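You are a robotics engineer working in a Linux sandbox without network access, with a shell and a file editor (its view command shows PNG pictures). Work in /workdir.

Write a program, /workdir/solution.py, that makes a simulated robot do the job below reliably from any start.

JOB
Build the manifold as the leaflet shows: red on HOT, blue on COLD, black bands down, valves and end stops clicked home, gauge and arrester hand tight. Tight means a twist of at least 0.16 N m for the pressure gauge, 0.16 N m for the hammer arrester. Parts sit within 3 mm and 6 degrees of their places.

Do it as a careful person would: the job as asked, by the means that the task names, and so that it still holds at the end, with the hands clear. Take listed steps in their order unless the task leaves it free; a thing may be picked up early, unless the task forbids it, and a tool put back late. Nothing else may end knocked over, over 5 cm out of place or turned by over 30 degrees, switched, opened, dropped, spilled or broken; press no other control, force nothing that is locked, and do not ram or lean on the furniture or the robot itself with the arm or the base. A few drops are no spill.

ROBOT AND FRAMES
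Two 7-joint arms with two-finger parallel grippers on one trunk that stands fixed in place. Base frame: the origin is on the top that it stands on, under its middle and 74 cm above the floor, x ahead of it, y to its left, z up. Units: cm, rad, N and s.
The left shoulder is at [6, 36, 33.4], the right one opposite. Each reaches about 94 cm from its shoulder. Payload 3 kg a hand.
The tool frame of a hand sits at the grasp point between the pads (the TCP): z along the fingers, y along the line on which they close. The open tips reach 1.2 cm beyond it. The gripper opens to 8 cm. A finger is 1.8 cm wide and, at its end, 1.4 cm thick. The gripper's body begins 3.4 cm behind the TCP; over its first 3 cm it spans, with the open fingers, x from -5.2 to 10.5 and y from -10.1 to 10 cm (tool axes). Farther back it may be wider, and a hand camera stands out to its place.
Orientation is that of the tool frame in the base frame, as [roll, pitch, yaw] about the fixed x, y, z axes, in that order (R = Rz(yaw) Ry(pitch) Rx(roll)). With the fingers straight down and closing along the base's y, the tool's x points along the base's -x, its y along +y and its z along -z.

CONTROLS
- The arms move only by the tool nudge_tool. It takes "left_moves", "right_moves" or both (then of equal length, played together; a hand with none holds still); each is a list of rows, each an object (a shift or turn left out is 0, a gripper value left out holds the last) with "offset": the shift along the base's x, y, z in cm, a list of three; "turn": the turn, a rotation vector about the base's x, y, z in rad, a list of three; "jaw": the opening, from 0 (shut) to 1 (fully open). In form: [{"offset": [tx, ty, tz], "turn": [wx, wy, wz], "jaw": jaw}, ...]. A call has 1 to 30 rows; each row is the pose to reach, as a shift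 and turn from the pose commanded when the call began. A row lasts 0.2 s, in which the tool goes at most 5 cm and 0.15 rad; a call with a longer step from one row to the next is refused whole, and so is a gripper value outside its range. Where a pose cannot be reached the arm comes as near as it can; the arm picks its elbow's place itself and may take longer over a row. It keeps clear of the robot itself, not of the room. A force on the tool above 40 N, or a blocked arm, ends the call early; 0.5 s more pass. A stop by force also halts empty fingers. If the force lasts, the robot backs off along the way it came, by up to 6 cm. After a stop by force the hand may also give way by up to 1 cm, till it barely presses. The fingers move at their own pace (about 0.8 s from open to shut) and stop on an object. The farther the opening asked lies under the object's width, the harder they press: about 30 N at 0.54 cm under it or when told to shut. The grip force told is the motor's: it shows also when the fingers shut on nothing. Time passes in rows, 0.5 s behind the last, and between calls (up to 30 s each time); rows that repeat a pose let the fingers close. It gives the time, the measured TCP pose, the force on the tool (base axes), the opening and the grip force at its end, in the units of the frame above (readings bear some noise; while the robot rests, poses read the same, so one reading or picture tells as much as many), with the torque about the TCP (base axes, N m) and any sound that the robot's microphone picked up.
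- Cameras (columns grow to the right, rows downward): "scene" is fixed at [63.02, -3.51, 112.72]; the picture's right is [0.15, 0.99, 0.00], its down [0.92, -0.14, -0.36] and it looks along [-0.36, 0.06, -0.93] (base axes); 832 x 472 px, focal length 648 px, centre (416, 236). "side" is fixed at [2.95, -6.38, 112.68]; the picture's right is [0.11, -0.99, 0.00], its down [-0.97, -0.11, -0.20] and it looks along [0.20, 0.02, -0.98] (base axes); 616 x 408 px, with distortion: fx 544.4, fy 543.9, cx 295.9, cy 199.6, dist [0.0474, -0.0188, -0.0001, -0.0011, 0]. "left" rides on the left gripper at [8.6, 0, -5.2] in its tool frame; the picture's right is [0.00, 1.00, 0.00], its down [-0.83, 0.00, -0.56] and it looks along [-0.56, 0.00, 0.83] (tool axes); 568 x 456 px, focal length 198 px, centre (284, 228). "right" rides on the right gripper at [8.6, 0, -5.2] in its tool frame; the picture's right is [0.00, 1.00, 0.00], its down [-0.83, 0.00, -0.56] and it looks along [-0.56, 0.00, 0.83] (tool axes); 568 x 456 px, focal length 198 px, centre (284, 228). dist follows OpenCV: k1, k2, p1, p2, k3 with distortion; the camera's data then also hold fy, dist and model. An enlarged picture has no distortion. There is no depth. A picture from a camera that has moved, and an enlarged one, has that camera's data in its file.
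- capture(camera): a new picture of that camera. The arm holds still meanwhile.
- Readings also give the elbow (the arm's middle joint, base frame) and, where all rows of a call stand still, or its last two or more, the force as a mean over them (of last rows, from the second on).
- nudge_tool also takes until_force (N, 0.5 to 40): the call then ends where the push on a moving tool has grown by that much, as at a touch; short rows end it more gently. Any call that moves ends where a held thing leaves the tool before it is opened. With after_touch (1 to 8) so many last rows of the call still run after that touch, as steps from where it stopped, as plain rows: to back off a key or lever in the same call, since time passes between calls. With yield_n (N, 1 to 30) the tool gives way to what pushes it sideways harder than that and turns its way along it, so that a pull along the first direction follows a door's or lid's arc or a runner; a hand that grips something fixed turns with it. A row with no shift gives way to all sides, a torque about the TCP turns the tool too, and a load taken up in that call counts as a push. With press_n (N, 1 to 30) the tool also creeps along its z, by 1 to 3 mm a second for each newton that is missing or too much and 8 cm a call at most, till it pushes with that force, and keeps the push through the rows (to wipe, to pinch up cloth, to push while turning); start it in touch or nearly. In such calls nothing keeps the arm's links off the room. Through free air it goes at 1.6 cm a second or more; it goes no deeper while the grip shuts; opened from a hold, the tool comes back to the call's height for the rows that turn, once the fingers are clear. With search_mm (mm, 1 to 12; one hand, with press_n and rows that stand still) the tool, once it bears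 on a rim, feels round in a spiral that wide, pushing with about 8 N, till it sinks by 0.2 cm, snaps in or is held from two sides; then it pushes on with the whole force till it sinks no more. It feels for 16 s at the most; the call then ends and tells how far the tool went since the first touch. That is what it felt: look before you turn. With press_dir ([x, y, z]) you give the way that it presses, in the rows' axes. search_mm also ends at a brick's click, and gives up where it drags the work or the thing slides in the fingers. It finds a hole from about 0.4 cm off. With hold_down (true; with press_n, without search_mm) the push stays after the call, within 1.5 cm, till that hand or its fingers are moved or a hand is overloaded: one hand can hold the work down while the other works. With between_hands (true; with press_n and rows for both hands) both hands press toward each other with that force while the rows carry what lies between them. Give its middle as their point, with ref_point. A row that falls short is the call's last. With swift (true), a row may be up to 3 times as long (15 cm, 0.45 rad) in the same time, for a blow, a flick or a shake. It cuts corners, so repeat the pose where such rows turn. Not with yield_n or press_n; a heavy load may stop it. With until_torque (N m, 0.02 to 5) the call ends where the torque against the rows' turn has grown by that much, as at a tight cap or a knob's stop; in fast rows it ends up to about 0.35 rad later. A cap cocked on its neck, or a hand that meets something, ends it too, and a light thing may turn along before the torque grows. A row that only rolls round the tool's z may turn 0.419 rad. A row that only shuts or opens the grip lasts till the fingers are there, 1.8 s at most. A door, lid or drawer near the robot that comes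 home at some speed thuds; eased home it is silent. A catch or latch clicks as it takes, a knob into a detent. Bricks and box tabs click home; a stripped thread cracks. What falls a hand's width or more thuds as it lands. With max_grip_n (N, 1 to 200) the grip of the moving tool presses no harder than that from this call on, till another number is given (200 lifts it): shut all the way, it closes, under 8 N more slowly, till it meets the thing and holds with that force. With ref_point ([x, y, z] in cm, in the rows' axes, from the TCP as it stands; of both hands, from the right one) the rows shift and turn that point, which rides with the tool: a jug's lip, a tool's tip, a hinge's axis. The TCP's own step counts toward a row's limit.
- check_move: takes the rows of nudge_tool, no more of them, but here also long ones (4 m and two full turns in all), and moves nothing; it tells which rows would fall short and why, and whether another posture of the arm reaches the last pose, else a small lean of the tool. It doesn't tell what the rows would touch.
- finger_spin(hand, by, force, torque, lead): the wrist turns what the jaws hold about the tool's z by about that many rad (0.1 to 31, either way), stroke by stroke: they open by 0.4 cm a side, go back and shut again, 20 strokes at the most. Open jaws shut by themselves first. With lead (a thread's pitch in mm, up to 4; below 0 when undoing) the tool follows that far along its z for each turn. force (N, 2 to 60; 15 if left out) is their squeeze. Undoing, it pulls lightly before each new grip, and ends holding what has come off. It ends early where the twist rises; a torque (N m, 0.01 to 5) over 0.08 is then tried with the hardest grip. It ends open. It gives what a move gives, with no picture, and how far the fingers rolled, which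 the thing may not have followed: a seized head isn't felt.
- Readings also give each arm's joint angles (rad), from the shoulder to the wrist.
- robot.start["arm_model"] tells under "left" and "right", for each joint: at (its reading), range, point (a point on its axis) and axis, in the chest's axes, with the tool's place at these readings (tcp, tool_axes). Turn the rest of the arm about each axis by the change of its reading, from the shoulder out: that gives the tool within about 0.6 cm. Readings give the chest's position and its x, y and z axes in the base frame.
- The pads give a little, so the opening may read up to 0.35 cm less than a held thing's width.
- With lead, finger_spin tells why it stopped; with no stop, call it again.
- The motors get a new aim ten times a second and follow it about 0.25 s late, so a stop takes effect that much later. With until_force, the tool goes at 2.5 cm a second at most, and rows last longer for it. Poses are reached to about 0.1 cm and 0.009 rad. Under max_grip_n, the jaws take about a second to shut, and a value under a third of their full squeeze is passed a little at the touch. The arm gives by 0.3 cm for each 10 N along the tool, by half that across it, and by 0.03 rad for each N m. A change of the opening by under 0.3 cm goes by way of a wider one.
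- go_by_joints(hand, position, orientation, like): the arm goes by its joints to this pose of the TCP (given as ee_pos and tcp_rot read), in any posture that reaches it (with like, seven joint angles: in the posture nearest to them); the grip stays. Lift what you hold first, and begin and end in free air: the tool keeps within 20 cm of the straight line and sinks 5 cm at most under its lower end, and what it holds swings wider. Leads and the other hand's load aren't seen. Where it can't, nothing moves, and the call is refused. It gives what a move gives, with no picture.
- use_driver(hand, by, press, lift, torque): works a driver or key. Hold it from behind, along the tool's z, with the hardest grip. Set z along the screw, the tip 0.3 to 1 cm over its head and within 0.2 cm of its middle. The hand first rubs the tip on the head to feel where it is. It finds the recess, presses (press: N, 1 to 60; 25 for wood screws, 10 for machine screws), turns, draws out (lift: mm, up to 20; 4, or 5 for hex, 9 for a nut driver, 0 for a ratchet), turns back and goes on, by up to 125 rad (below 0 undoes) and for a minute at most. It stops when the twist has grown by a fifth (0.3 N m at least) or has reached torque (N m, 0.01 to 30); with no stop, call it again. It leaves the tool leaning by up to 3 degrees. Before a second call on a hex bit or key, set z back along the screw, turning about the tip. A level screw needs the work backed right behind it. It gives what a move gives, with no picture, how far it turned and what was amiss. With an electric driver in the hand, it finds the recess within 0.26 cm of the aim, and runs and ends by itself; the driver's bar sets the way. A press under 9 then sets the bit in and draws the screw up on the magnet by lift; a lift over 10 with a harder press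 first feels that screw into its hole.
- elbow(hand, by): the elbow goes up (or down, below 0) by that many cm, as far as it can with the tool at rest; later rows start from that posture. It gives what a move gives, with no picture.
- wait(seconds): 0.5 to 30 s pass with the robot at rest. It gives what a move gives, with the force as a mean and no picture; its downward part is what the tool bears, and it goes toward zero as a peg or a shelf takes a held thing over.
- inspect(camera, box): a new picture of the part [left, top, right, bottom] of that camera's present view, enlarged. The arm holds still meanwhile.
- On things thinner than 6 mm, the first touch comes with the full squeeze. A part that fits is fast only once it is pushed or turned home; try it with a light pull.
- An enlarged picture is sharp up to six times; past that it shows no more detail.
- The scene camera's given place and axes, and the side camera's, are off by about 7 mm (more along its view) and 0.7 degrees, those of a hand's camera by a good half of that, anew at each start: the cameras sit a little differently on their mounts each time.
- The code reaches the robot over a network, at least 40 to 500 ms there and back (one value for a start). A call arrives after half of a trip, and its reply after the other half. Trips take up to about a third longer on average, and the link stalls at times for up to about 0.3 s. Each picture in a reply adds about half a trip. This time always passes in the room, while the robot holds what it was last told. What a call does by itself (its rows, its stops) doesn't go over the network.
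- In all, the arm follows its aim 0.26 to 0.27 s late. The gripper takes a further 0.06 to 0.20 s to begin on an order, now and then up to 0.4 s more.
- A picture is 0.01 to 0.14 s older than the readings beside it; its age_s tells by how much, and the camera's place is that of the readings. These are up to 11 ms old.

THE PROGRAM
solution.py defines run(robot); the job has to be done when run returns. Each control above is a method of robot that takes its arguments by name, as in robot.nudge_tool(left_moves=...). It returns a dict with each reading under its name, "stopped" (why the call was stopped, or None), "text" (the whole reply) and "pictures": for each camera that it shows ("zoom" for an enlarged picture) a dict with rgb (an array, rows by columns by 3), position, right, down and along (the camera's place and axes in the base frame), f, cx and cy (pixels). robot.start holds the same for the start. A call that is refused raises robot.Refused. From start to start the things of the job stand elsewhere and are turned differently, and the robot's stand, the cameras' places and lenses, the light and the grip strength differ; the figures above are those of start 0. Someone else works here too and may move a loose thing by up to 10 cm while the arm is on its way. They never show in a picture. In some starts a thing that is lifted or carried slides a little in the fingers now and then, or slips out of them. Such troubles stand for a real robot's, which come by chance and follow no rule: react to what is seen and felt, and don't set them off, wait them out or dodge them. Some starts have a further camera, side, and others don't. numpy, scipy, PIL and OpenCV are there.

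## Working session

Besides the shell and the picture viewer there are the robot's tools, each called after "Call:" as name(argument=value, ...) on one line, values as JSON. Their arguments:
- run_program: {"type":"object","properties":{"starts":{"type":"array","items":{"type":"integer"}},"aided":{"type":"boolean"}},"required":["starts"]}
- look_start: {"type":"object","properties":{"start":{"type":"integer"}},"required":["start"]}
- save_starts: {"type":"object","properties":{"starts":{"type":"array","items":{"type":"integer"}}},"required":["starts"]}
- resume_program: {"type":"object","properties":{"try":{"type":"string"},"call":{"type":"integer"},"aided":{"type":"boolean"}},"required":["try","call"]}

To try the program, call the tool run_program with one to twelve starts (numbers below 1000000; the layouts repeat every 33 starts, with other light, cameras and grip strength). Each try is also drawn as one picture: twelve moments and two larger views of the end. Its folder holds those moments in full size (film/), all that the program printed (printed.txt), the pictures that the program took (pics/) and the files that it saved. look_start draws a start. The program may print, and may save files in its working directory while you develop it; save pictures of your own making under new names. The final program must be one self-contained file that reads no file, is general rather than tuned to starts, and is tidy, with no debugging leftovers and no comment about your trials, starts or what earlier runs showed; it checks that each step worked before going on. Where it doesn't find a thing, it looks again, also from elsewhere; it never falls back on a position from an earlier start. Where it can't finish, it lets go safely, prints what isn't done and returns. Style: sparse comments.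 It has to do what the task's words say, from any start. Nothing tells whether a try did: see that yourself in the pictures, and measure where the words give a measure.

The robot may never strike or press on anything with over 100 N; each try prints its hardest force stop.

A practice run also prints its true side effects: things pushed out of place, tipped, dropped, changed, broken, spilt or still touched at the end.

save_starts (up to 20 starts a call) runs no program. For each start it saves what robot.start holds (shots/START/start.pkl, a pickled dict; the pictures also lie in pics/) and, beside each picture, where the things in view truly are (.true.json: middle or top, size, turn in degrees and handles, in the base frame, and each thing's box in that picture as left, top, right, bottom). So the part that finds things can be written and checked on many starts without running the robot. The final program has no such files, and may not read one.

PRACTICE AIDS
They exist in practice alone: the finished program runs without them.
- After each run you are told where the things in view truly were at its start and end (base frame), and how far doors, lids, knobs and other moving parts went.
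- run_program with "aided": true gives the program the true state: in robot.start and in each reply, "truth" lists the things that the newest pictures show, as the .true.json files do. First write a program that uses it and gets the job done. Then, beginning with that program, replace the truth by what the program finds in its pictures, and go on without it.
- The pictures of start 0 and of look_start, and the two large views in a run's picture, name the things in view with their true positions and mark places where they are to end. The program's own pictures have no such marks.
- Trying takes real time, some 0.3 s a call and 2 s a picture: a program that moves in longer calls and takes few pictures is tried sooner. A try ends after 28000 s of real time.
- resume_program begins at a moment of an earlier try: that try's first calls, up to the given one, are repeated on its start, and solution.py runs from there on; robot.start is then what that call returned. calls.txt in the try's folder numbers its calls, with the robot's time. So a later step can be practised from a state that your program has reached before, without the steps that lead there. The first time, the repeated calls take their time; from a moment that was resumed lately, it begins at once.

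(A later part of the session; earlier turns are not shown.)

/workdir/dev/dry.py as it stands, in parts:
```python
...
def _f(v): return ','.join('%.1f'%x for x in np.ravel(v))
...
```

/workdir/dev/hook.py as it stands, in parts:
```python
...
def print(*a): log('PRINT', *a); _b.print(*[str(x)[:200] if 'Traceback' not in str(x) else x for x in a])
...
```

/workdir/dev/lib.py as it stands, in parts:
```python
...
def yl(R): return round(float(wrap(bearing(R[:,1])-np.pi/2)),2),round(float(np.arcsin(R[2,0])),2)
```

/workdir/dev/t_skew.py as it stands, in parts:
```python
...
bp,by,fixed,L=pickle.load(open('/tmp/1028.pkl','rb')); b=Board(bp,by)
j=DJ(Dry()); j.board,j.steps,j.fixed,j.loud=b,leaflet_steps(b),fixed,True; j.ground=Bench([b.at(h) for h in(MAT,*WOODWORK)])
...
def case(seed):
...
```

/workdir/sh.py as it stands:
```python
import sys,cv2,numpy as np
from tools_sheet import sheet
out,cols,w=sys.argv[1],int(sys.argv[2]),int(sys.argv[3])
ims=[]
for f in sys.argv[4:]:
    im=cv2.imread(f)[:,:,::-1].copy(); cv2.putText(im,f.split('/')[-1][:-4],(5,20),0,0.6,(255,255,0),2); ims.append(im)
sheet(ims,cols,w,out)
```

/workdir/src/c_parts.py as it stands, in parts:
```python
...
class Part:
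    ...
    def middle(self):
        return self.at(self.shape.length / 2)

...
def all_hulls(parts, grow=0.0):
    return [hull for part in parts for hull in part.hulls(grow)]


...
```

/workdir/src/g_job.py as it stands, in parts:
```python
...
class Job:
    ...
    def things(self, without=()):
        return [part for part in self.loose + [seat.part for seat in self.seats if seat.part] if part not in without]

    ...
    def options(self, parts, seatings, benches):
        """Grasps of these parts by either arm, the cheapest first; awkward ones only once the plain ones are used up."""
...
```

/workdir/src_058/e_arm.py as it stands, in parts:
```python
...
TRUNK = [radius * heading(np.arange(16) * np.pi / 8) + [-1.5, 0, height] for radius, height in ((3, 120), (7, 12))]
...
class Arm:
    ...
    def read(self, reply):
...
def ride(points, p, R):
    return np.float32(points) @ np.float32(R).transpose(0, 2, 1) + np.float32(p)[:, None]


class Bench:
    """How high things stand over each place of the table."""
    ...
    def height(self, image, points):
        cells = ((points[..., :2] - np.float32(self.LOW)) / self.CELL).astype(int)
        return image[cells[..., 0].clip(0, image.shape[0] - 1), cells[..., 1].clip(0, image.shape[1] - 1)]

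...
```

View /workdir/dev/band_058_0.png

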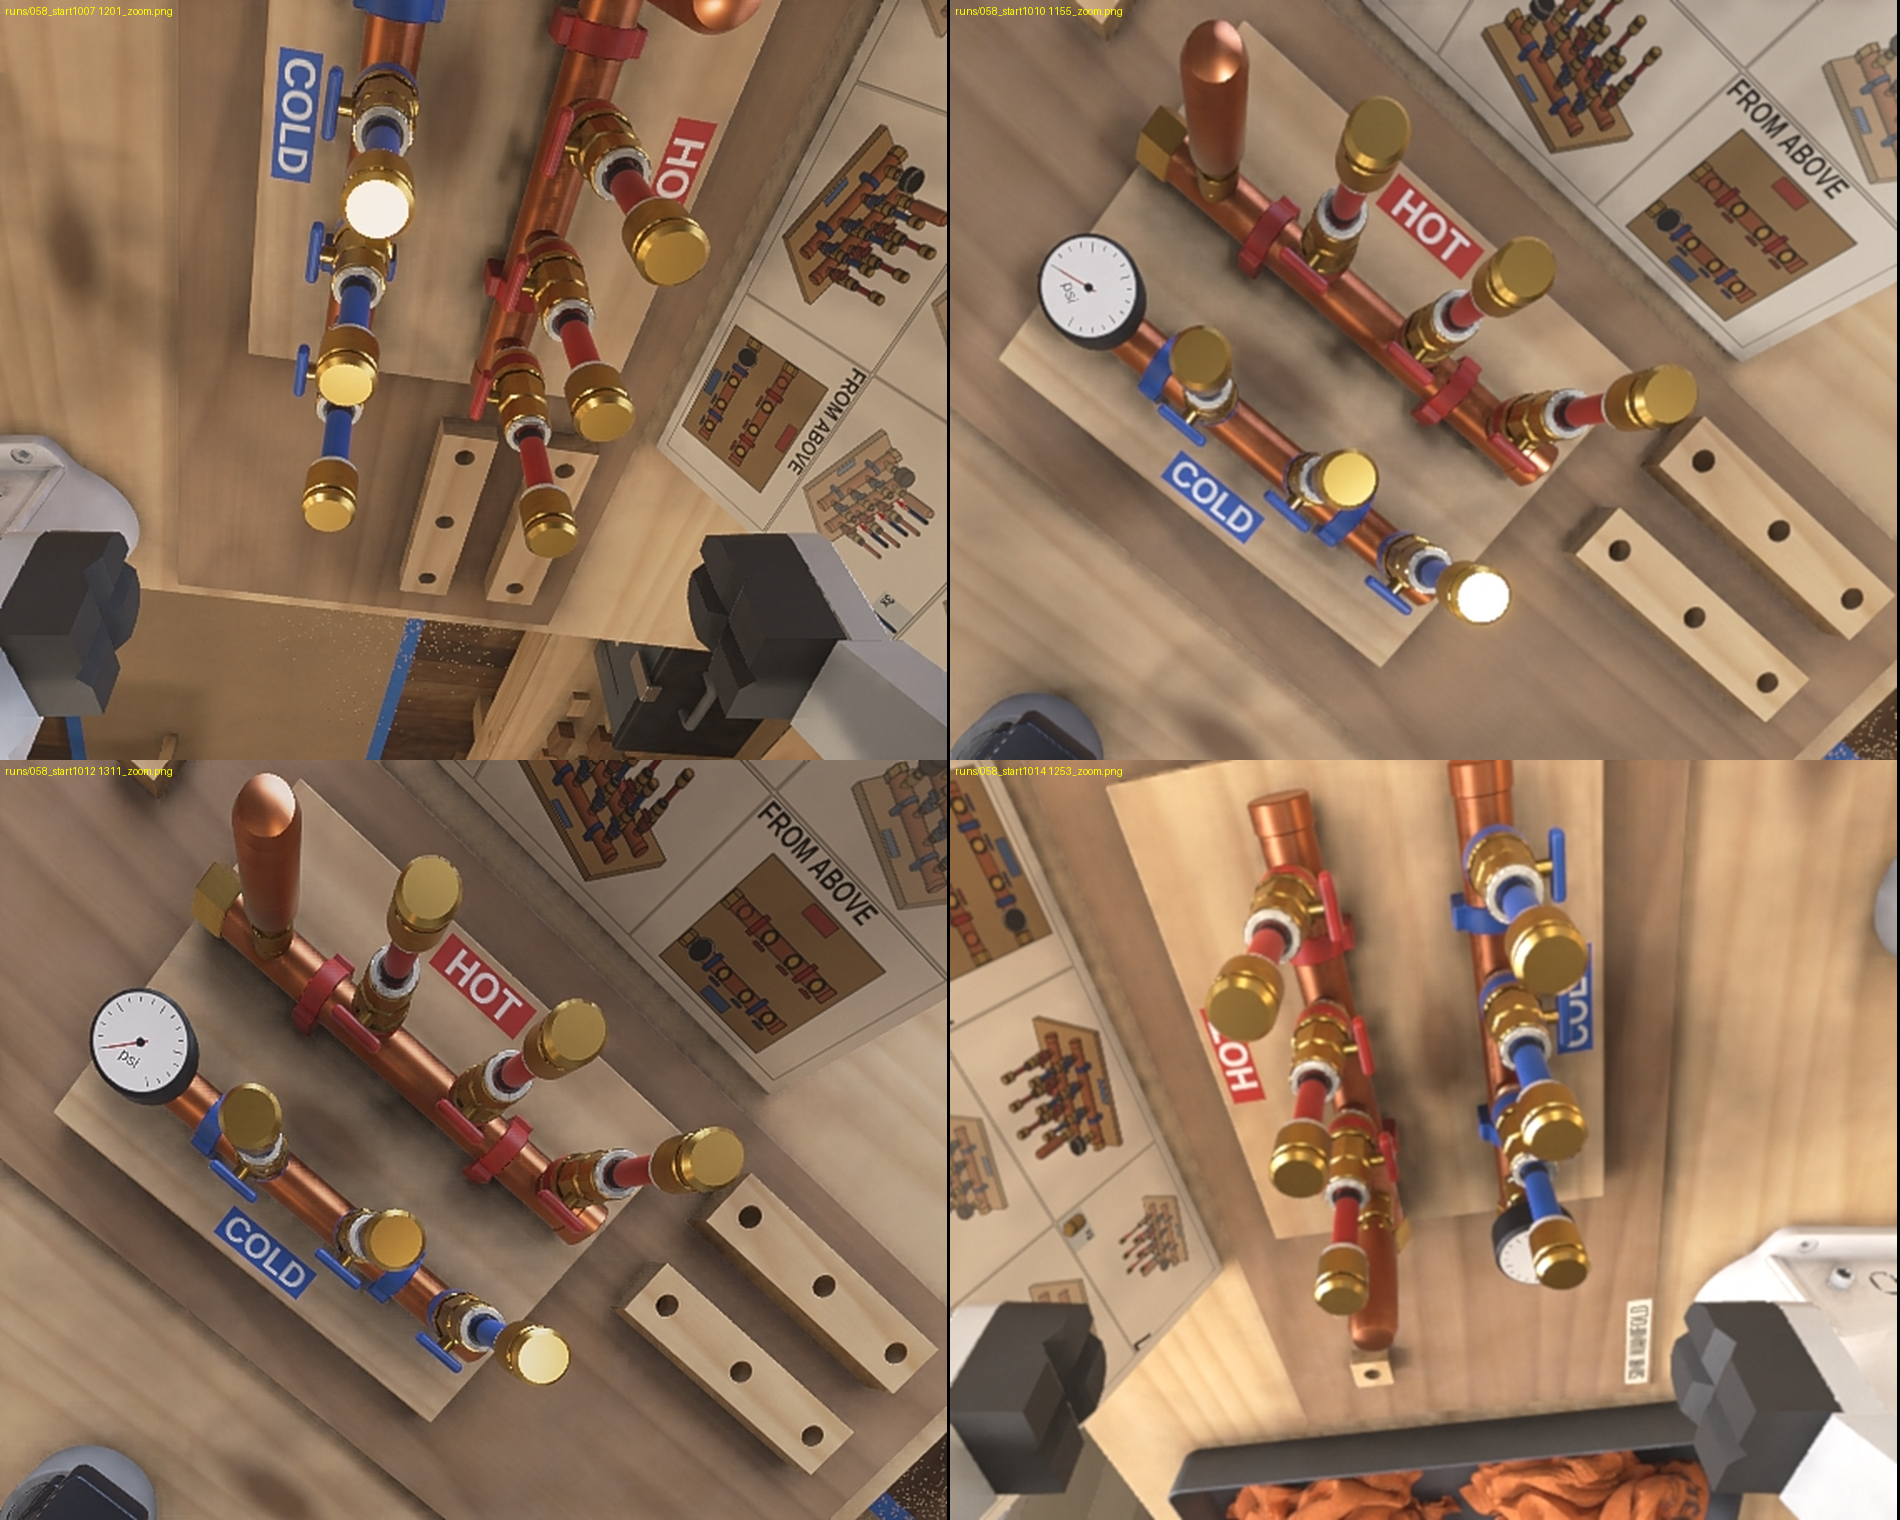

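View /workdir/dev/band_058_1.png

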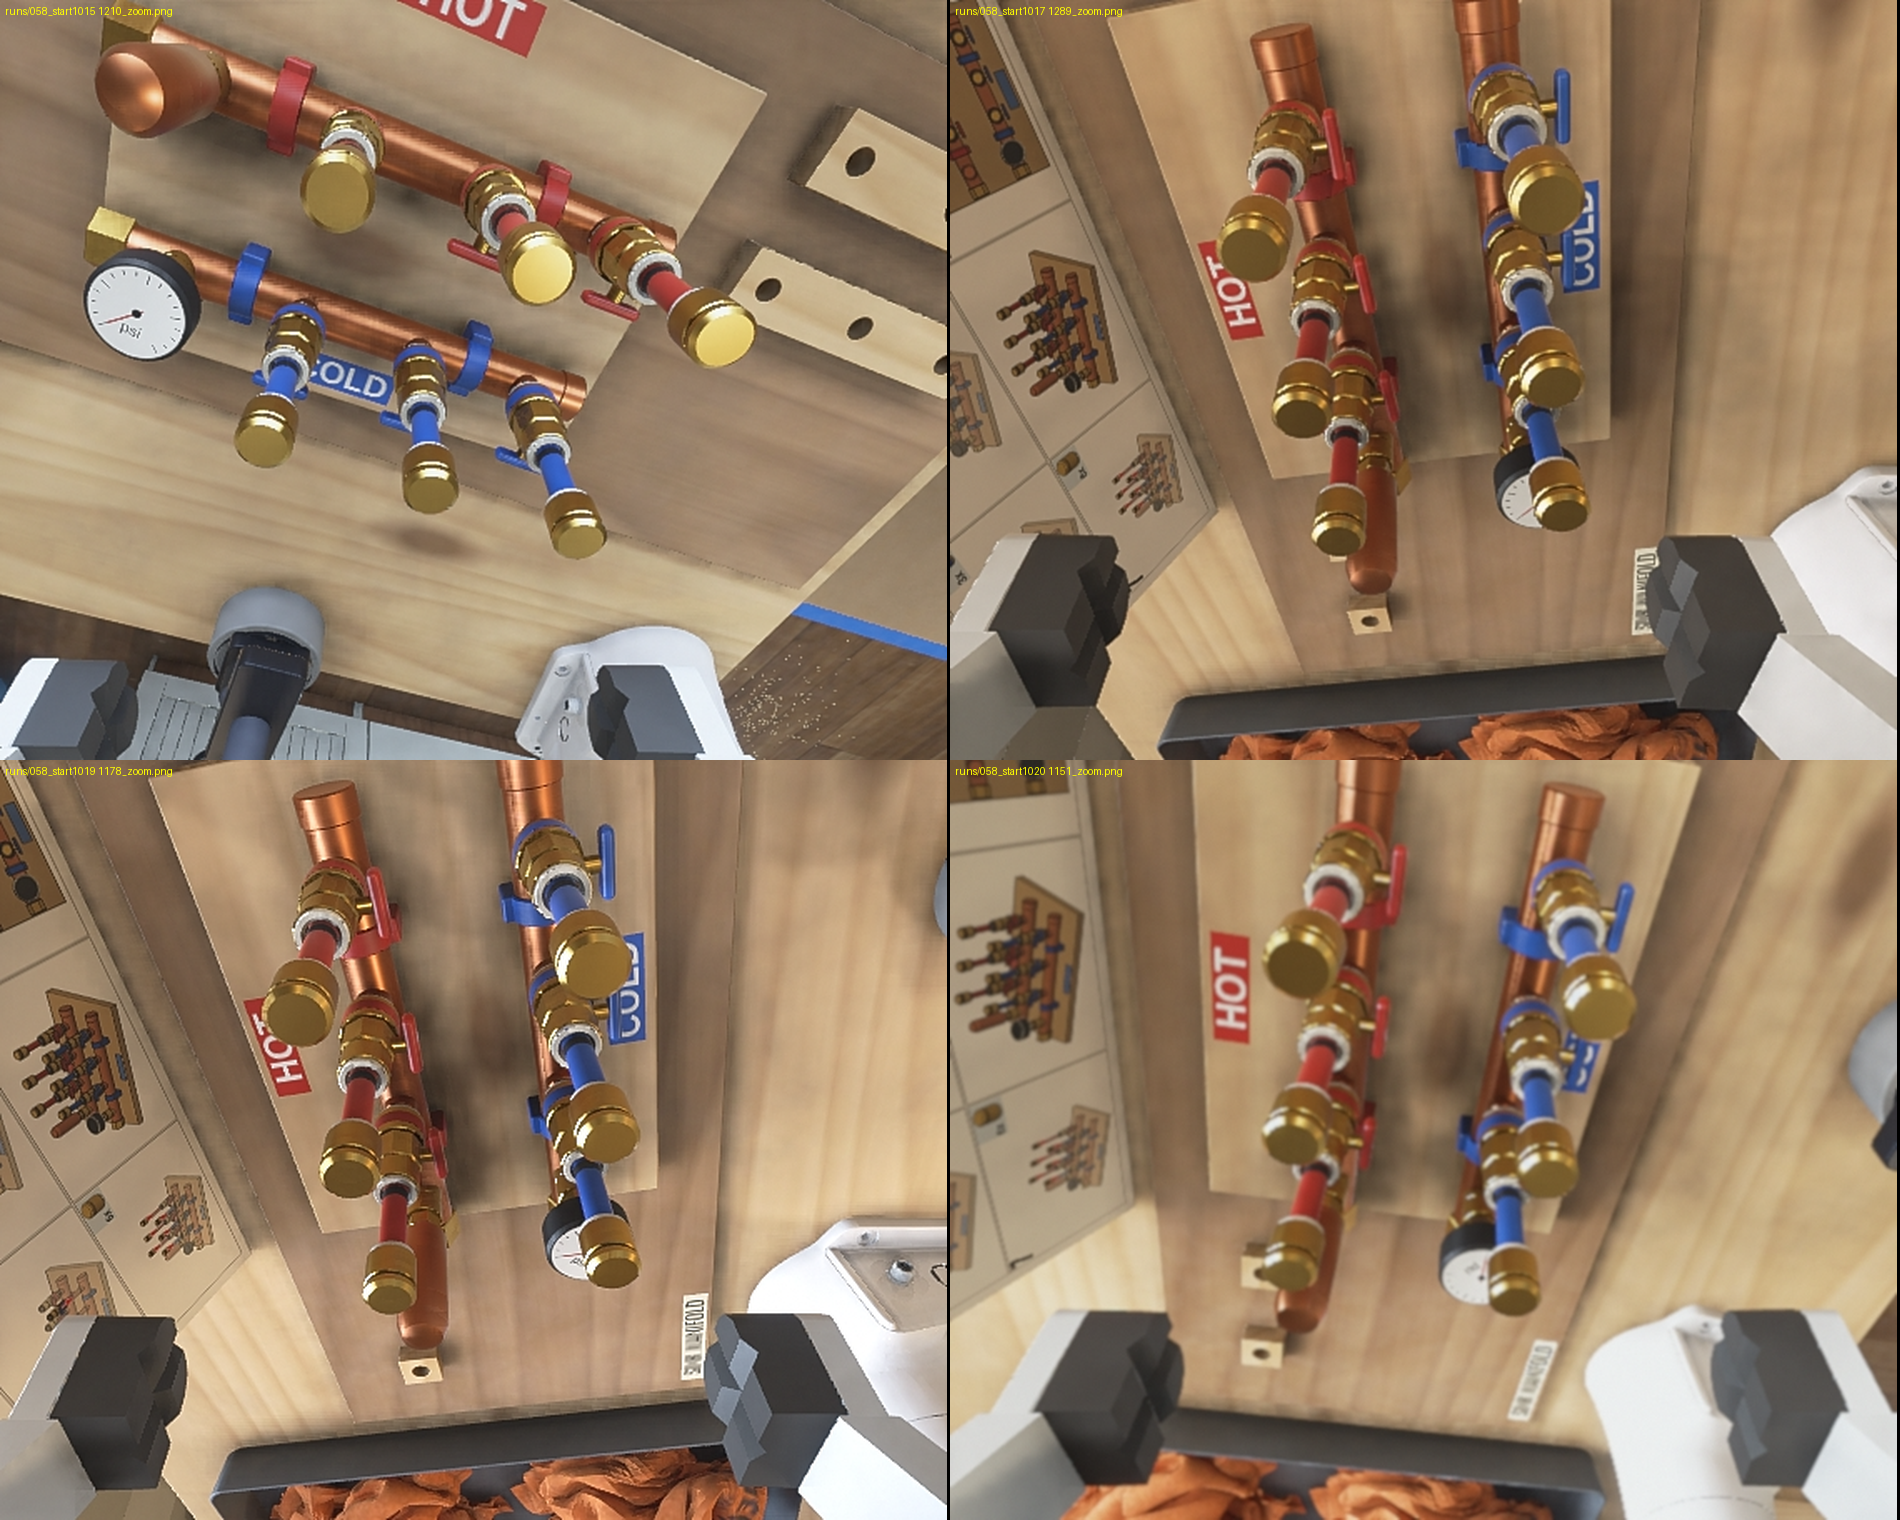

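View /workdir/dev/band_058_2.png

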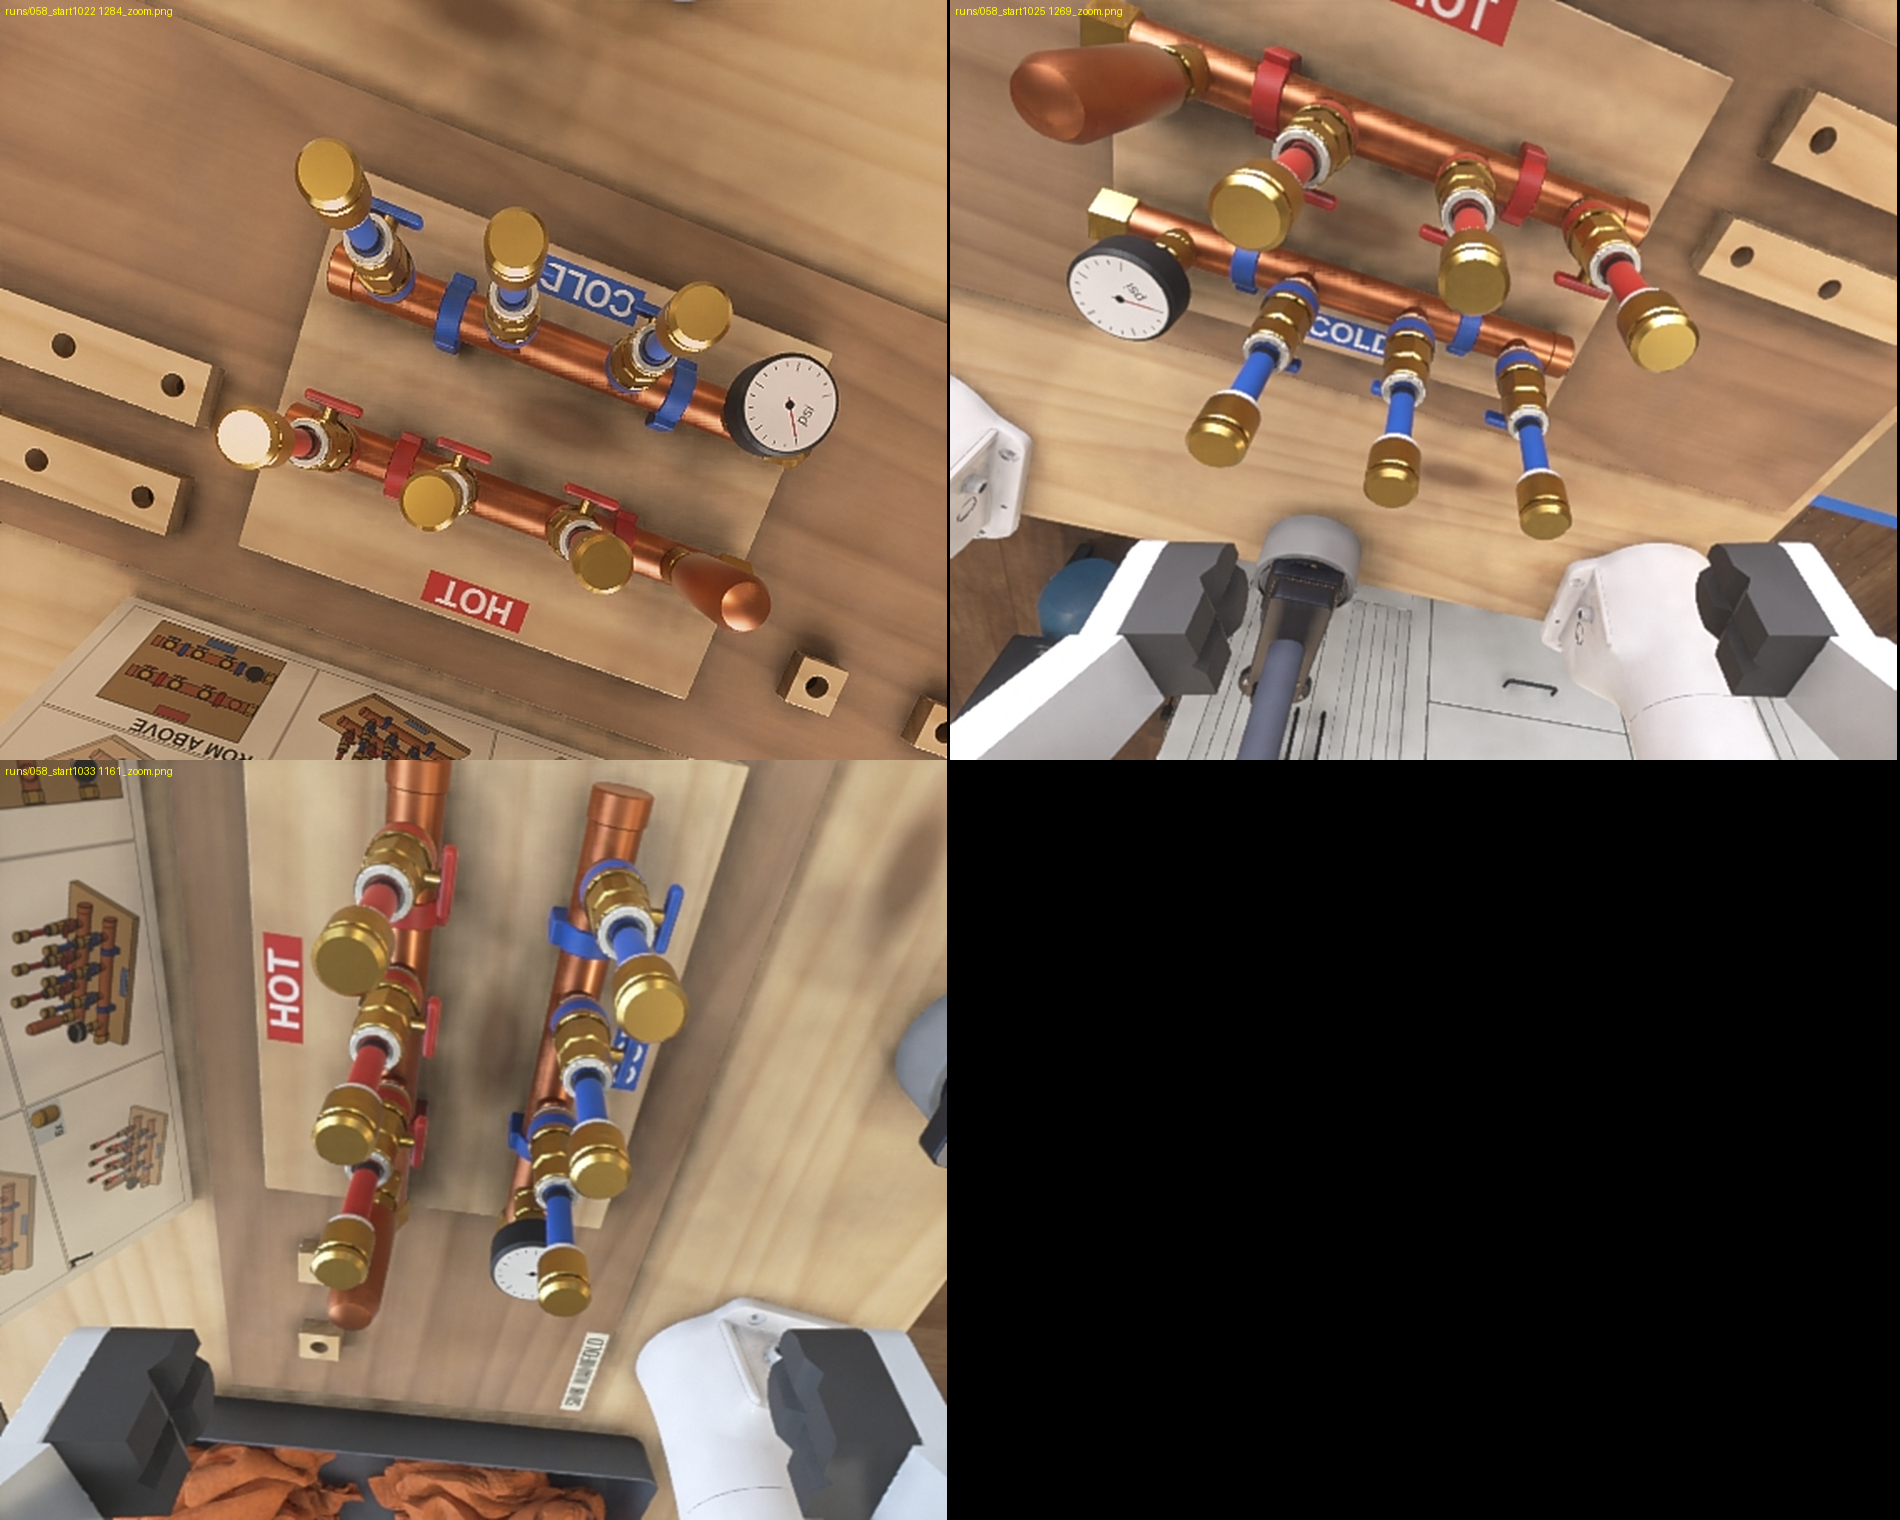

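```bash
cd /workdir && python3 sh.py dev/s1028.png 3 620 runs/058_start1028/pics/1250_zoom.png runs/058_start1028/pics/1255_zoom.png runs/058_start1028/pics/1260_zoom.png; cat dev/dry.py; cat dev/drop.py; cat dev/x_drop.py; cat mk.sh; cat dev/hook.py; nproc
```

```text
exec(open('/workdir/dev/rv.py').read())
class Dry:
    Refused=ValueError
    def __init__(s):
        s.start=dict(FakeRobot.start); s.st=dict(s.start); s.n=0; s.grip=0
    def nudge_tool(s,**k):
        h='left' if 'left_moves' in k else 'right'; r=k[h+'_moves'][-1]; st=s.st=dict(s.st); s.n+=1
        st[h+'_ee_pos']=np.add(st[h+'_ee_pos'],r['offset']); st[h+'_contact_force']=[0,0,0]; st[h+'_joint angles']=[0]*7
        st[h+'_tcp_rot']=(Rot.from_rotvec(r['turn'])*Rot.from_euler('xyz',st[h+'_tcp_rot'])).as_euler('xyz')
        if 'jaw' in r: st[h+'_width']=r['jaw']*8 or s.grip
        return st
    def check_move(s,**k): return {}
    def finger_spin(s,**k): return dict(s.st,stopped='twist')
Arm.look=lambda *a:None
def _f(v): return ','.join('%.1f'%x for x in np.ravel(v))
def settle(q):
    if q.shape is not VALVE or q.standing: return q
    ax=unit(q.R[:,2]*[1,1,0]-UP*.12); side=np.cross(UP,ax); side*=np.sign(side@q.R[:,0]+1e-6)
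    return replace(q,p=q.middle+UP*.08-ax*3,R=frame(ax,unit(side)+UP*.1))
class DJ(Job):
    def find_jig(s): return []
    def survey(s,views=()): pass
    def confirm(s,p,v): return p
    def search_near(s,pl): s.loose[-1]=settle(s.loose[-1])
    def check_hold(s): return True
    def track(s,*a): pass
    def inspect(s,seats): pass
    def tighten(s,f): return True
    def take_hold(s,g,*a):
        s.robot.grip=breadth(g.part.within(g.p,g.R)); p=g.part
        if g.cost>6 or s.loud: print('   %s(%s%s) %s %.1f'%(p.shape.name[:3],_f(p.middle),'' if p.upright else ' ax '+_f(p.R[:,2]),g.arm.name[0],g.cost),yl(g.R),_f(p.within(g.p,g.R).at(GRIPS[p.shape].height)),'mg %.2f'%g.arm.margin(hand_points(g.opening),g.p[None],g.R[None])[0],end='')
        s.loud=s.shown=g.cost>6 or s.loud; s.loud=False
        Job.take_hold(s,g)
    def set_down(s,seat,*a):
        Job.set_down(s,seat,*a); p=s.loose[-1]; print(' -> put',_f(p.middle),'' if p.upright else _f(p.R[:,2]),yl(s.arm.R)); s.loud=True
    def catch(s,seat): return True
    def insert(s,seat):
        r=Job.insert(s,seat)
        if r and s.shown: print(' -> in',seat.name,yl(s.arm.R))
        return r
def setup(name):
    if name.isdigit():
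        c=pickle.load(open(f'/workdir/dev/cal{name}.pkl','rb')); b=Board(c['board'][0]*[1,1,0],0); ps=[grounded(p) for p in parts_of(int(name))]
        fixed=[b.at(MAT)]+[b.at(w) for w in WOODWORK+TRAY]+all_hulls(b.fittings())+find_leaflet(load(int(name))[2],b)
    else:
        d=pickle.load(open(glob.glob(f'/workdir/runs/{name}/views.pkl')[0],'rb')); b=Board(*d['board']); fixed=d['fixed']; ps=[mkpart(t) for t in d.get('first',d['loose'])]
    j=DJ(Dry()); j.board,j.steps,j.fixed,j.loose,j.loud=b,leaflet_steps(b),fixed,[p for p in ps if p.middle[1]>-44],False
    j.ground=Bench([b.at(h) for h in(MAT,*WOODWORK)])
    return j
if sys.argv[0].endswith('dry.py'):
  for name in sys.argv[1:]:
    j=setup(name); t=time.time()
    try: j.build(); r='ok'
    except (Stuck,Setback) as e: r='STUCK %s; left %s'%(e,[_f(p.middle) for p in j.loose][:3])
    print(name,r,'%d calls %.0f s'%(j.robot.n,time.time()-t),flush=True)
import sys; argv=sys.argv; sys.argv=['x']
exec(open('/workdir/dev/dry.py').read())
import io,contextlib
RUNS=['048_start%d'%s for s in (331,334,335,337,338,339,340,341,345,347,352)]+['047_start%d'%s for s in (89,87,33,36,39,45,47,52,51,61,46,53)]
def case(seed):
    rg=np.random.default_rng(seed); name=RUNS[rg.integers(len(RUNS))]; j=setup(name)
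    k=rg.choice([0,1,1,*range(2,8),*range(2,8),9,12,*range(14,20),*range(14,20)]); seats=j.seats
    if os.environ.get('K'): k=rg.choice(eval(os.environ['K']))
    for s in seats[:k]:
        c=[p for p in j.loose if s.takes(p)]; j.loose.remove(c[rg.integers(len(c))]); s.part,s.fast=s.goal,True
    seat=seats[k]; c=[p for p in j.loose if seat.takes(p)]; part=c[rg.integers(len(c))]
    for p in c: j.loose.remove(p)
    for s in seats[k+1:]:
        if s.takes(part): seat.part,seat.fast=seat.goal,True; seat=s
    bench=j.bench(); sh=part.shape
    def place(xy,ang,mode):
        lv=bench.height(j.ground.bare,xy)
        if mode==0: ax=heading(ang); q=replace(part,p=np.r_[xy[:2],lv+sh.radius]-ax*sh.length/2,R=frame(ax,turn(ax*roll)@UP))
        else: q=replace(part,p=np.r_[xy[:2],lv+sh.length*(mode<0)],R=frame(UP*mode,heading(ang)))
        pts=np.concatenate([q.at(z)+r*heading(np.arange(12)*np.pi/6)@q.R.T for lo,hi,r in sh.stack[:,:3] for z in (lo,(lo+hi)/2,hi)])
        ok=(pts[:,2]+.02>bench.height(bench.bare,pts)).all() and lv<1 and q.middle[1]>j.board.p[1]-40.5 and all(np.linalg.norm((q.middle-a.shoulder)[:2])>11 for a in j.arms)
        return q if ok else None
    while True:
        mode=rg.choice([0,0,0,1,-1]) if sh in (STOP,VALVE) else 0; roll=rg.uniform(-1.5,1.5)
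        ang=rg.integers(4)*np.pi/2+rg.normal(0,.15) if rg.random()<.4 else rg.uniform(0,6.28)
        xy=part.middle+rg.normal(0,3,3); q=place(xy,ang,mode)
        if q: break
    for _ in range(int(rg.exponential(6)/.1) if mode==0 else 0):
        xy=xy+.1*heading(ang+np.pi/2); n=place(xy,ang,mode)
        if not n: break
        q=n
    j.loose.append(settle(q)); return name,j,seat,q
if argv[0].endswith('drop.py'):
  for seed in (range(int(argv[1]),int(argv[2])) if len(argv)==3 else map(int,argv[1].split(','))):
    name,j,seat,q=case(seed); t=time.time(); out=io.StringIO(); j.loud=True
    with contextlib.redirect_stdout(out):
        try: j.persist(j.fit,seat); r='ok'
        except (Stuck,Setback) as e: r='STUCK %s'%e
    o=out.getvalue()
    print(seed,name[9:],q.shape.name[:3],_f(q.middle-j.board.p),'ax',_f(q.R[:,2]),r,'puts',o.count('put'),'%.0fs'%(time.time()-t),flush=True)
    if os.environ.get('V'): print(o)

_pick = Job.pick
def _dpick(self, grasp):
    _pick(self, grasp)
    rg, shape, arm = _S['rg'], grasp.part.shape, self.arm
    done = (shape.name, sum(seat.fast and seat.goal.shape is shape for seat in self.seats))
    if done not in _S['want'] or not grasp.part.upright or grasp.part.p[1] < self.board.p[1] - 33.5:
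        return
    _S['want'].remove(done)
    lean = np.arcsin(arm.R[2, 0])
    R = arm.R @ turn([0, 0.45 if lean < 0.5 else -0.45, 0])
    arm.move(arm.outside(arm.p + UP * rg.uniform(0.5, 3), R, 15), rest=1)
    arm.move(R=R, rest=1)
    lost, arm.held = arm.load, None
    arm.jaws(arm.width + 2.5)
    log('TOPPLE', _d(lost))
    raise Setback(f"test topple of the {shape.name}", lost.middle)
Job.pick = _dpick
def _dbuild(self):
    self.survey(self.find_jig())
    rg = _S['rg'] = np.random.default_rng(int(abs(self.arms[0].camera.error.sum()) * 1e6))
    _S['want'] = [('valve', 1), ('valve', 2), ('riser', 2), ('end stop', 0), ('arrester', 0), ('gauge', 0)]
    threaded = [[self.seats[0]], [self.seats[1]], [], []][rg.integers(4)]
    for step in (self.steps[1], threaded, self.steps[3]):
        for seat in step:
            try:
                self.persist(self.fit, seat)
            except Stuck as e:
                print('STUCK', e)
                if seat.goal.shape is VALVE: return
Job.build = _dbuild
#!/bin/sh
cd /workdir; cat src/[a-y]_*.py dev/hook.py "$@" > solution.py; python3 -c "import solution" 


# ---- dev hooks
import time as _t, pickle as _pk, traceback as _tb
np.set_printoptions(precision=2, suppress=True, linewidth=200)
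_S = dict(clock=0, t0=_t.time(), views=[], job=None, n=0)
def _f(v): return ','.join('%.2f' % x for x in np.ravel(v))
def _yl(R): return 'y%.2f l%.2f' % (wrap(bearing(R[:, 1]) - np.pi / 2), np.arcsin(R[2, 0]))
import builtins as _b
def log(*a):
    with open('log.txt', 'a') as f: _b.print('[%d %.0f]' % (_S['n'], _S['clock']), *a, file=f)
def print(*a): log('PRINT', *a); _b.print(*[str(x)[:200] if 'Traceback' not in str(x) else x for x in a])
def _wrap(cls, name, before=None, after=None):
    f = getattr(cls, name)
    def g(self, *a, **k):
        if before: before(self, *a, **k)
        r = f(self, *a, **k)
        if after: after(self, r, *a, **k)
        return r
    setattr(cls, name, g)
def _read(self, r, reply):
    _S['clock'] = reply['clock']
    if self.stopped and 'as was asked' not in self.stopped and 'force on the tool changed' not in self.stopped: log('  stopped:', self.stopped[:150])
    if reply.get('heard') and reply['heard'] != 'snap': log('  heard', reply['heard'])
    for k in reply:
        if 'short' in k or 'reach' in k: log('  ', k[:20], str(reply[k])[:160], _f(self.joints), _f(self.p), _yl(self.R), 'roll %.2f' % self.posture(self.p, self.R)[1])
_wrap(Arm, 'read', after=_read)
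_wrap(Arm, 'follow', after=lambda s, r, legs, opening=None: (abs(s.joints[2]) > .8 or abs(s.joints[4]) > 1.5 ) and log('  joints', s.name, _f(s.joints), _f(s.p), _yl(s.R), 'roll %.2f' % s.posture(s.p, s.R)[1]))
_wrap(Arm, 'can_follow', after=lambda s, r, poses: r or log('  cannot follow', s.name, _f(poses[-1][0]), _yl(poses[-1][1]), 'roll %.2f' % s.posture(*poses[-1])[1], _S['why'], _f(s.joints)))
def _look(self, v, point=None, half=None):
    _S['views'].append(dict(hand=self.name, p=v.p, R=v.R, width=self.width, jpg=cv2.imencode('.jpg', v.rgb, [1, 97])[1], f=v.f, cx=v.centre[0], cy=v.centre[1], n=_S['n'], point=point, half=half, notes=[]))
    v.k = len(_S['views']) - 1
_wrap(Arm, 'look', after=_look)
def _pp(p): return (p.shape.name, p.p, p.R, p.colour, p.match)
def _d(p): return '%s%s(%s%s m%.2f)' % ({None: '', RED: 'r', BLUE: 'b'}[p.colour], p.shape.name[:3], _f(p.p), '' if p.R[2, 2] > .9995 else ' ax ' + _f(p.R[:, 2]), p.match)
def _search(self, r, views, centre, radius):
    log('search', _f(centre), radius, 'views', views[0].k if views else None, len(views), [sum(p.shape is s for p in self.loose) for s in SHAPES],
        *[_d(p) for p in self.loose if np.linalg.norm((p.middle - centre)[:2]) < radius and (radius < 30 or p.match < .55 or not p.upright)], 'missing', [s.name for s in self.missing()])
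_wrap(Job, 'search', after=_search)
_wrap(Job, 'find_jig', after=lambda s, r: log('board', _f(s.board.p), '%.4f' % s.board.yaw, *[_f(a.camera.error * [1, 1, 1, 100, 100, 100]) for a in s.arms]))
_wrap(Job, 'take_hold', before=lambda s, g, *a: log('GRASP', g.arm.name, _d(g.part), _yl(g.R), 'cost %.1f open %.1f' % (g.cost, g.opening)),
      after=lambda s, r, g, *a: log('  held', _d(s.arm.held), 'w', s.arm.width))
def _confirm(self, r, part, views):
    _S['views'][views[-1].k]['notes'].append(('confirm', _pp(r)))
    if _S.get('v', 1) > 1 or r.match < .6 or np.linalg.norm(r.middle - part.middle) > .2: log('  confirm v%d' % views[-1].k, _f(r.middle - part.middle), 'm%.2f' % r.match)
_wrap(Job, 'confirm', after=_confirm)
def _ch(self, r):
    a = self.arm; _S['views'][-1]['notes'].append(('hold', _pp(a.held.carried(a.p, a.R)), _pp(_S['h'].carried(a.p, a.R))))
    log('  hold v%d' % (len(_S['views']) - 1), r, 'd', _f(a.held.p - _S['h'].p), _f(np.degrees(rotvec(a.held.R @ _S['h'].R.T))), 'm%.2f' % a.held.match, _yl(a.R))
_wrap(Job, 'check_hold', before=lambda s: _S.update(h=s.arm.held), after=_ch)
def _foot(s, seat): return _f(s.arm.held.carried(s.arm.p, s.arm.R).p - seat.goal.p)
_wrap(Job, 'insert', after=lambda s, r, seat, *a: log('  insert', seat.name, r, _foot(s, seat)))
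_wrap(Arm, 'lower', after=lambda s, r, *a: r or log('  touch', _f(s.load.p if s.held else s.p), 'F', _f(s.force - s.zero)))
_wrap(Arm, 'is_caught', before=lambda s, *a: _S.update(z=_f(s.load.p) + ' F ' + _f(s.force - s.zero)), after=lambda s, r, *a: log('  caught', r, _S['z'], _f(_S['F'][-2])))
_wrap(Arm, 'unload', before=lambda s: _S.update(u=_f(s.force - s.zero)))
_S['F'] = []
_wrap(Job, 'set_down', before=lambda s, seat, *a: log('set_down', len(a)), after=lambda s, r, seat, *a: log('  put', _d(s.loose[-1]), _yl(s.arm.R)))
_wrap(Job, 'press_home', after=lambda s, r, seat: (r and 'snap' in s.arm.heard) or log('  press_home', r, _S['u'], _foot(s, seat)))
_wrap(Job, 'tighten', before=lambda s, f: log('  spun', _f(s.arm.p)), after=lambda s, r, f: log('  tight', r, _f(s.arm.p), _f(_S['M'][-12:])))
_S['M'] = []
_wrap(Arm, 'move', before=lambda s, *a, **k: 'search_mm' in k and log('  SEARCH', _f(s.load.p), _f(s.force)), after=lambda s, r, *a, **k: (_S['M'].append(s.moment[2]), _S['F'].append(s.force - s.zero)))
def _insp(self, r, seats):
    for s in seats:
        if s.part: _S['views'][-1]['notes'].append(('seat', _pp(s.part)))
        log('inspect v%d' % (len(_S['views']) - 1), s.name, s.fast, s.part and ('d ' + _f(s.part.middle - s.goal.middle) + ' r ' + _f(np.degrees(rotvec(s.part.R @ s.goal.R.T))) + ' m%.2f' % s.part.match),
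            *['| T %s y%d t%d' % (_f(np.array(t['centre']) - s.goal.middle - .5 * s.goal.R[:, 0] * (s.goal.shape is VALVE)), t['yaw'], t['tilt']) for t in _S.get('truth', []) if 'centre' in t and np.linalg.norm(t['centre'] - s.goal.middle) < 1.5])
_wrap(Job, 'inspect', after=_insp)
_wrap(Job, 'track', before=lambda s, *a: _S.update(g=s.seats[2].goal), after=lambda s, r, *a: np.linalg.norm(s.seats[2].goal.p - _S['g'].p) > .04 and log('  track', _f(s.seats[2].goal.p - _S['g'].p), '%.4f' % (bearing(-s.seats[2].goal.R[:, 0]) - s.board.yaw)))
_wrap(Arm, 'unwind', before=lambda s, p: log('  unwind', s.name, _f(s.joints)), after=lambda s, r, p: log('   ->', _f(s.joints)))
_wrap(Job, 'bring_out', before=lambda s, seat: _S.setdefault('first', [_pp(p) for p in s.loose]))
_wrap(Job, '__init__', after=lambda s, r, robot: _S.update(job=s))
class _Count:
    def __init__(s, r): s.r = r; s.start = r.start; s.Refused = r.Refused
    def __getattr__(s, k):
        def g(**kw):
            _S['n'] += 1
            o = getattr(s.r, k)(**kw)
            if o.get('truth'): _S['truth'] = o['truth']
            if k == 'check_move': _S['why'] = [str(v)[:110] for k, v in o.items() if 'short' in k]
            return o
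        return g
_run = run
def run(robot):
    try: _run(_Count(robot))
    except Exception: print(_tb.format_exc())
    j = _S['job']
    _pk.dump(dict(views=_S['views'], cams={a.name: (a.camera.error, a.camera.wood) for a in j.arms}, board=j.board and (j.board.p, j.board.yaw), fixed=j.fixed, loose=[_pp(p) for p in j.loose], first=_S.get('first')), open('views.pkl', 'wb'))
    log('end')
2
```

View /workdir/dev/s1028.png

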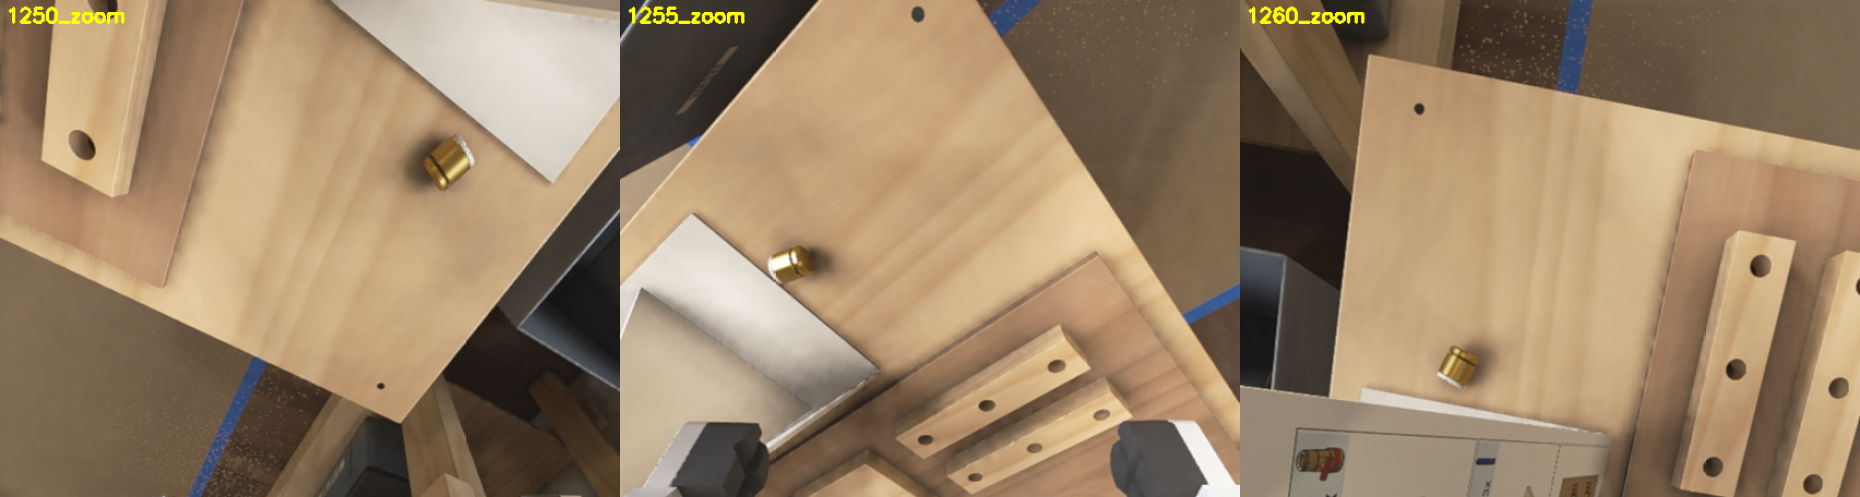

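```bash
cd /workdir; grep -n "def hand_boxes" -A14 src/*.py; python3 - <<'E'
s=open('/workdir/dev/t_skew.py').read()
s=s[:s.index('bad=[]')]+'''
leaf=fixed[:25]; rest=TRUNK+fixed[25:]+all_hulls(j.things())
class Hollow(Bench):
    def room(self,points,p,R,wide=False):
        w=ride(points,p,R); top=self.height(self.card.wide if wide else self.card.tight,w)
        return np.minimum(Bench.room(self,points,p,R,wide),np.maximum(w[...,2]-top,top-self.thick-w[...,2]).min(1))
hb=Hollow(rest); hb.card=Bench(leaf)
print(leaf[0].min(0),leaf[-1].min(0),leaf[-1].max(0))
for seed in range(int(argv[2])):
    q=case(seed); j.loose=[q]
    g=next(j.options([q],seatings,{q:bench}),None)
    if not g:
        r=[]
        for hb.thick in (3,4) if q.middle[0]>50 else ():
            g=next(j.options([q],seatings,{q:hb}),None); r.append(g and '%.0f %s skew %.2f'%(g.cost,yl(g.R),q.R[:,2]@g.R[:,1]))
        print(seed,_f(q.middle),_f(q.R[:2,2]),r,flush=True)
'''
open('/workdir/dev/t_hollow.py','w').write(s)
E
timeout 500 python3 dev/t_hollow.py src 200
```

```text
src/b_view.py:17:def hand_boxes(width, grow=0.0):
src/b_view.py-18-    """The gripper in its tool frame: the fingers, the palm, and then what lies behind the camera."""
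src/b_view.py-19-    half = width / 2
src/b_view.py-20-    finger = [box([-0.9, half, -0.8], [0.9, half + 1.4, 1.2], grow), box([-1.05, half, -3.6], [1.05, half + 2.6, -0.8], grow)]
src/b_view.py-21-    return [*finger, *(piece * [1, -1, 1] for piece in finger), box([-2.0, -10.3, -5.5], [2.0, 10.3, -3.5], grow),
src/b_view.py-22-            box([-3.1, -10.3, -12], [3.1, 10.3, -5.5], grow), box([-3.6, -1.6, -8.5], [10.8, 1.6, -3.4], grow),
src/b_view.py-23-            box([-5.3, -1.6, -8.5], [-3.6, 1.6, -4.45], grow), box([-4.0, -9.5, -17], [4.0, 9.5, -12], grow),
src/b_view.py-24-            box([-4.5, -4.5, -26], [4.5, 4.5, -12], grow)]
src/b_view.py-25-
src/b_view.py-26-
src/b_view.py-27-class Camera:
src/b_view.py-28-    """A hand camera: the error of its mount and the colour that it gives bare wood."""
src/b_view.py-29-
src/b_view.py-30-    def __init__(self):
src/b_view.py-31-        self.error = np.zeros(6)
[ 51.838 -23.064   0.   ] [ 66.238 -23.064   0.   ] [82.192 22.155 25.   ]
0 64.6,-24.3,1.1 -0.4,-0.9 ['11 (-1.74, 0.9) skew -0.20', '11 (-1.74, 0.9) skew -0.20']
3 14.4,-28.8,1.1 -1.0,-0.1 []
4 61.0,-24.6,1.1 1.0,-0.2 ['29 (1.42, -0.45) skew -1.00', '30 (1.42, -0.45) skew -1.00']
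12 14.7,-29.2,1.1 0.1,1.0 []
26 14.0,-28.4,1.1 -0.5,0.8 []
29 10.8,-26.0,1.1 -1.0,-0.1 []
62 27.0,-15.6,2.0 0.9,-0.5 []
64 60.6,-24.8,1.1 0.9,0.4 ['28 (1.98, -0.45) skew -1.00', '29 (1.98, -0.45) skew -1.00']
65 10.4,-25.8,1.1 -0.7,0.7 []
66 13.6,-28.0,1.1 -1.0,0.2 []
73 61.5,-24.6,1.1 1.0,0.2 ['27 (1.77, -0.45) skew -1.00', '28 (1.77, -0.45) skew -1.00']
82 64.3,-24.8,1.1 0.9,-0.4 ['10 (-0.59, 0.9) skew 0.20', '11 (-0.59, 0.9) skew 0.20']
104 15.4,-29.0,1.1 0.0,-1.0 []
106 52.3,-26.0,1.1 0.7,0.7 ['34 (-0.95, 0.9) skew 0.99', None]
114 33.9,-23.8,2.0 0.8,-0.6 []
126 4.3,-6.2,1.1 0.9,0.4 []
142 16.9,-34.7,2.0 -0.6,0.8 []
151 4.5,-25.1,1.1 -0.9,0.4 []
153 60.3,-24.9,1.1 0.8,0.6 ['28 (2.27, -0.45) skew -1.00', '29 (2.27, -0.45) skew -1.00']
173 10.7,-26.1,1.1 -0.2,1.0 []
185 15.0,-29.5,1.1 -0.6,0.8 []
188 15.0,-19.7,1.1 0.5,-0.9 []
```

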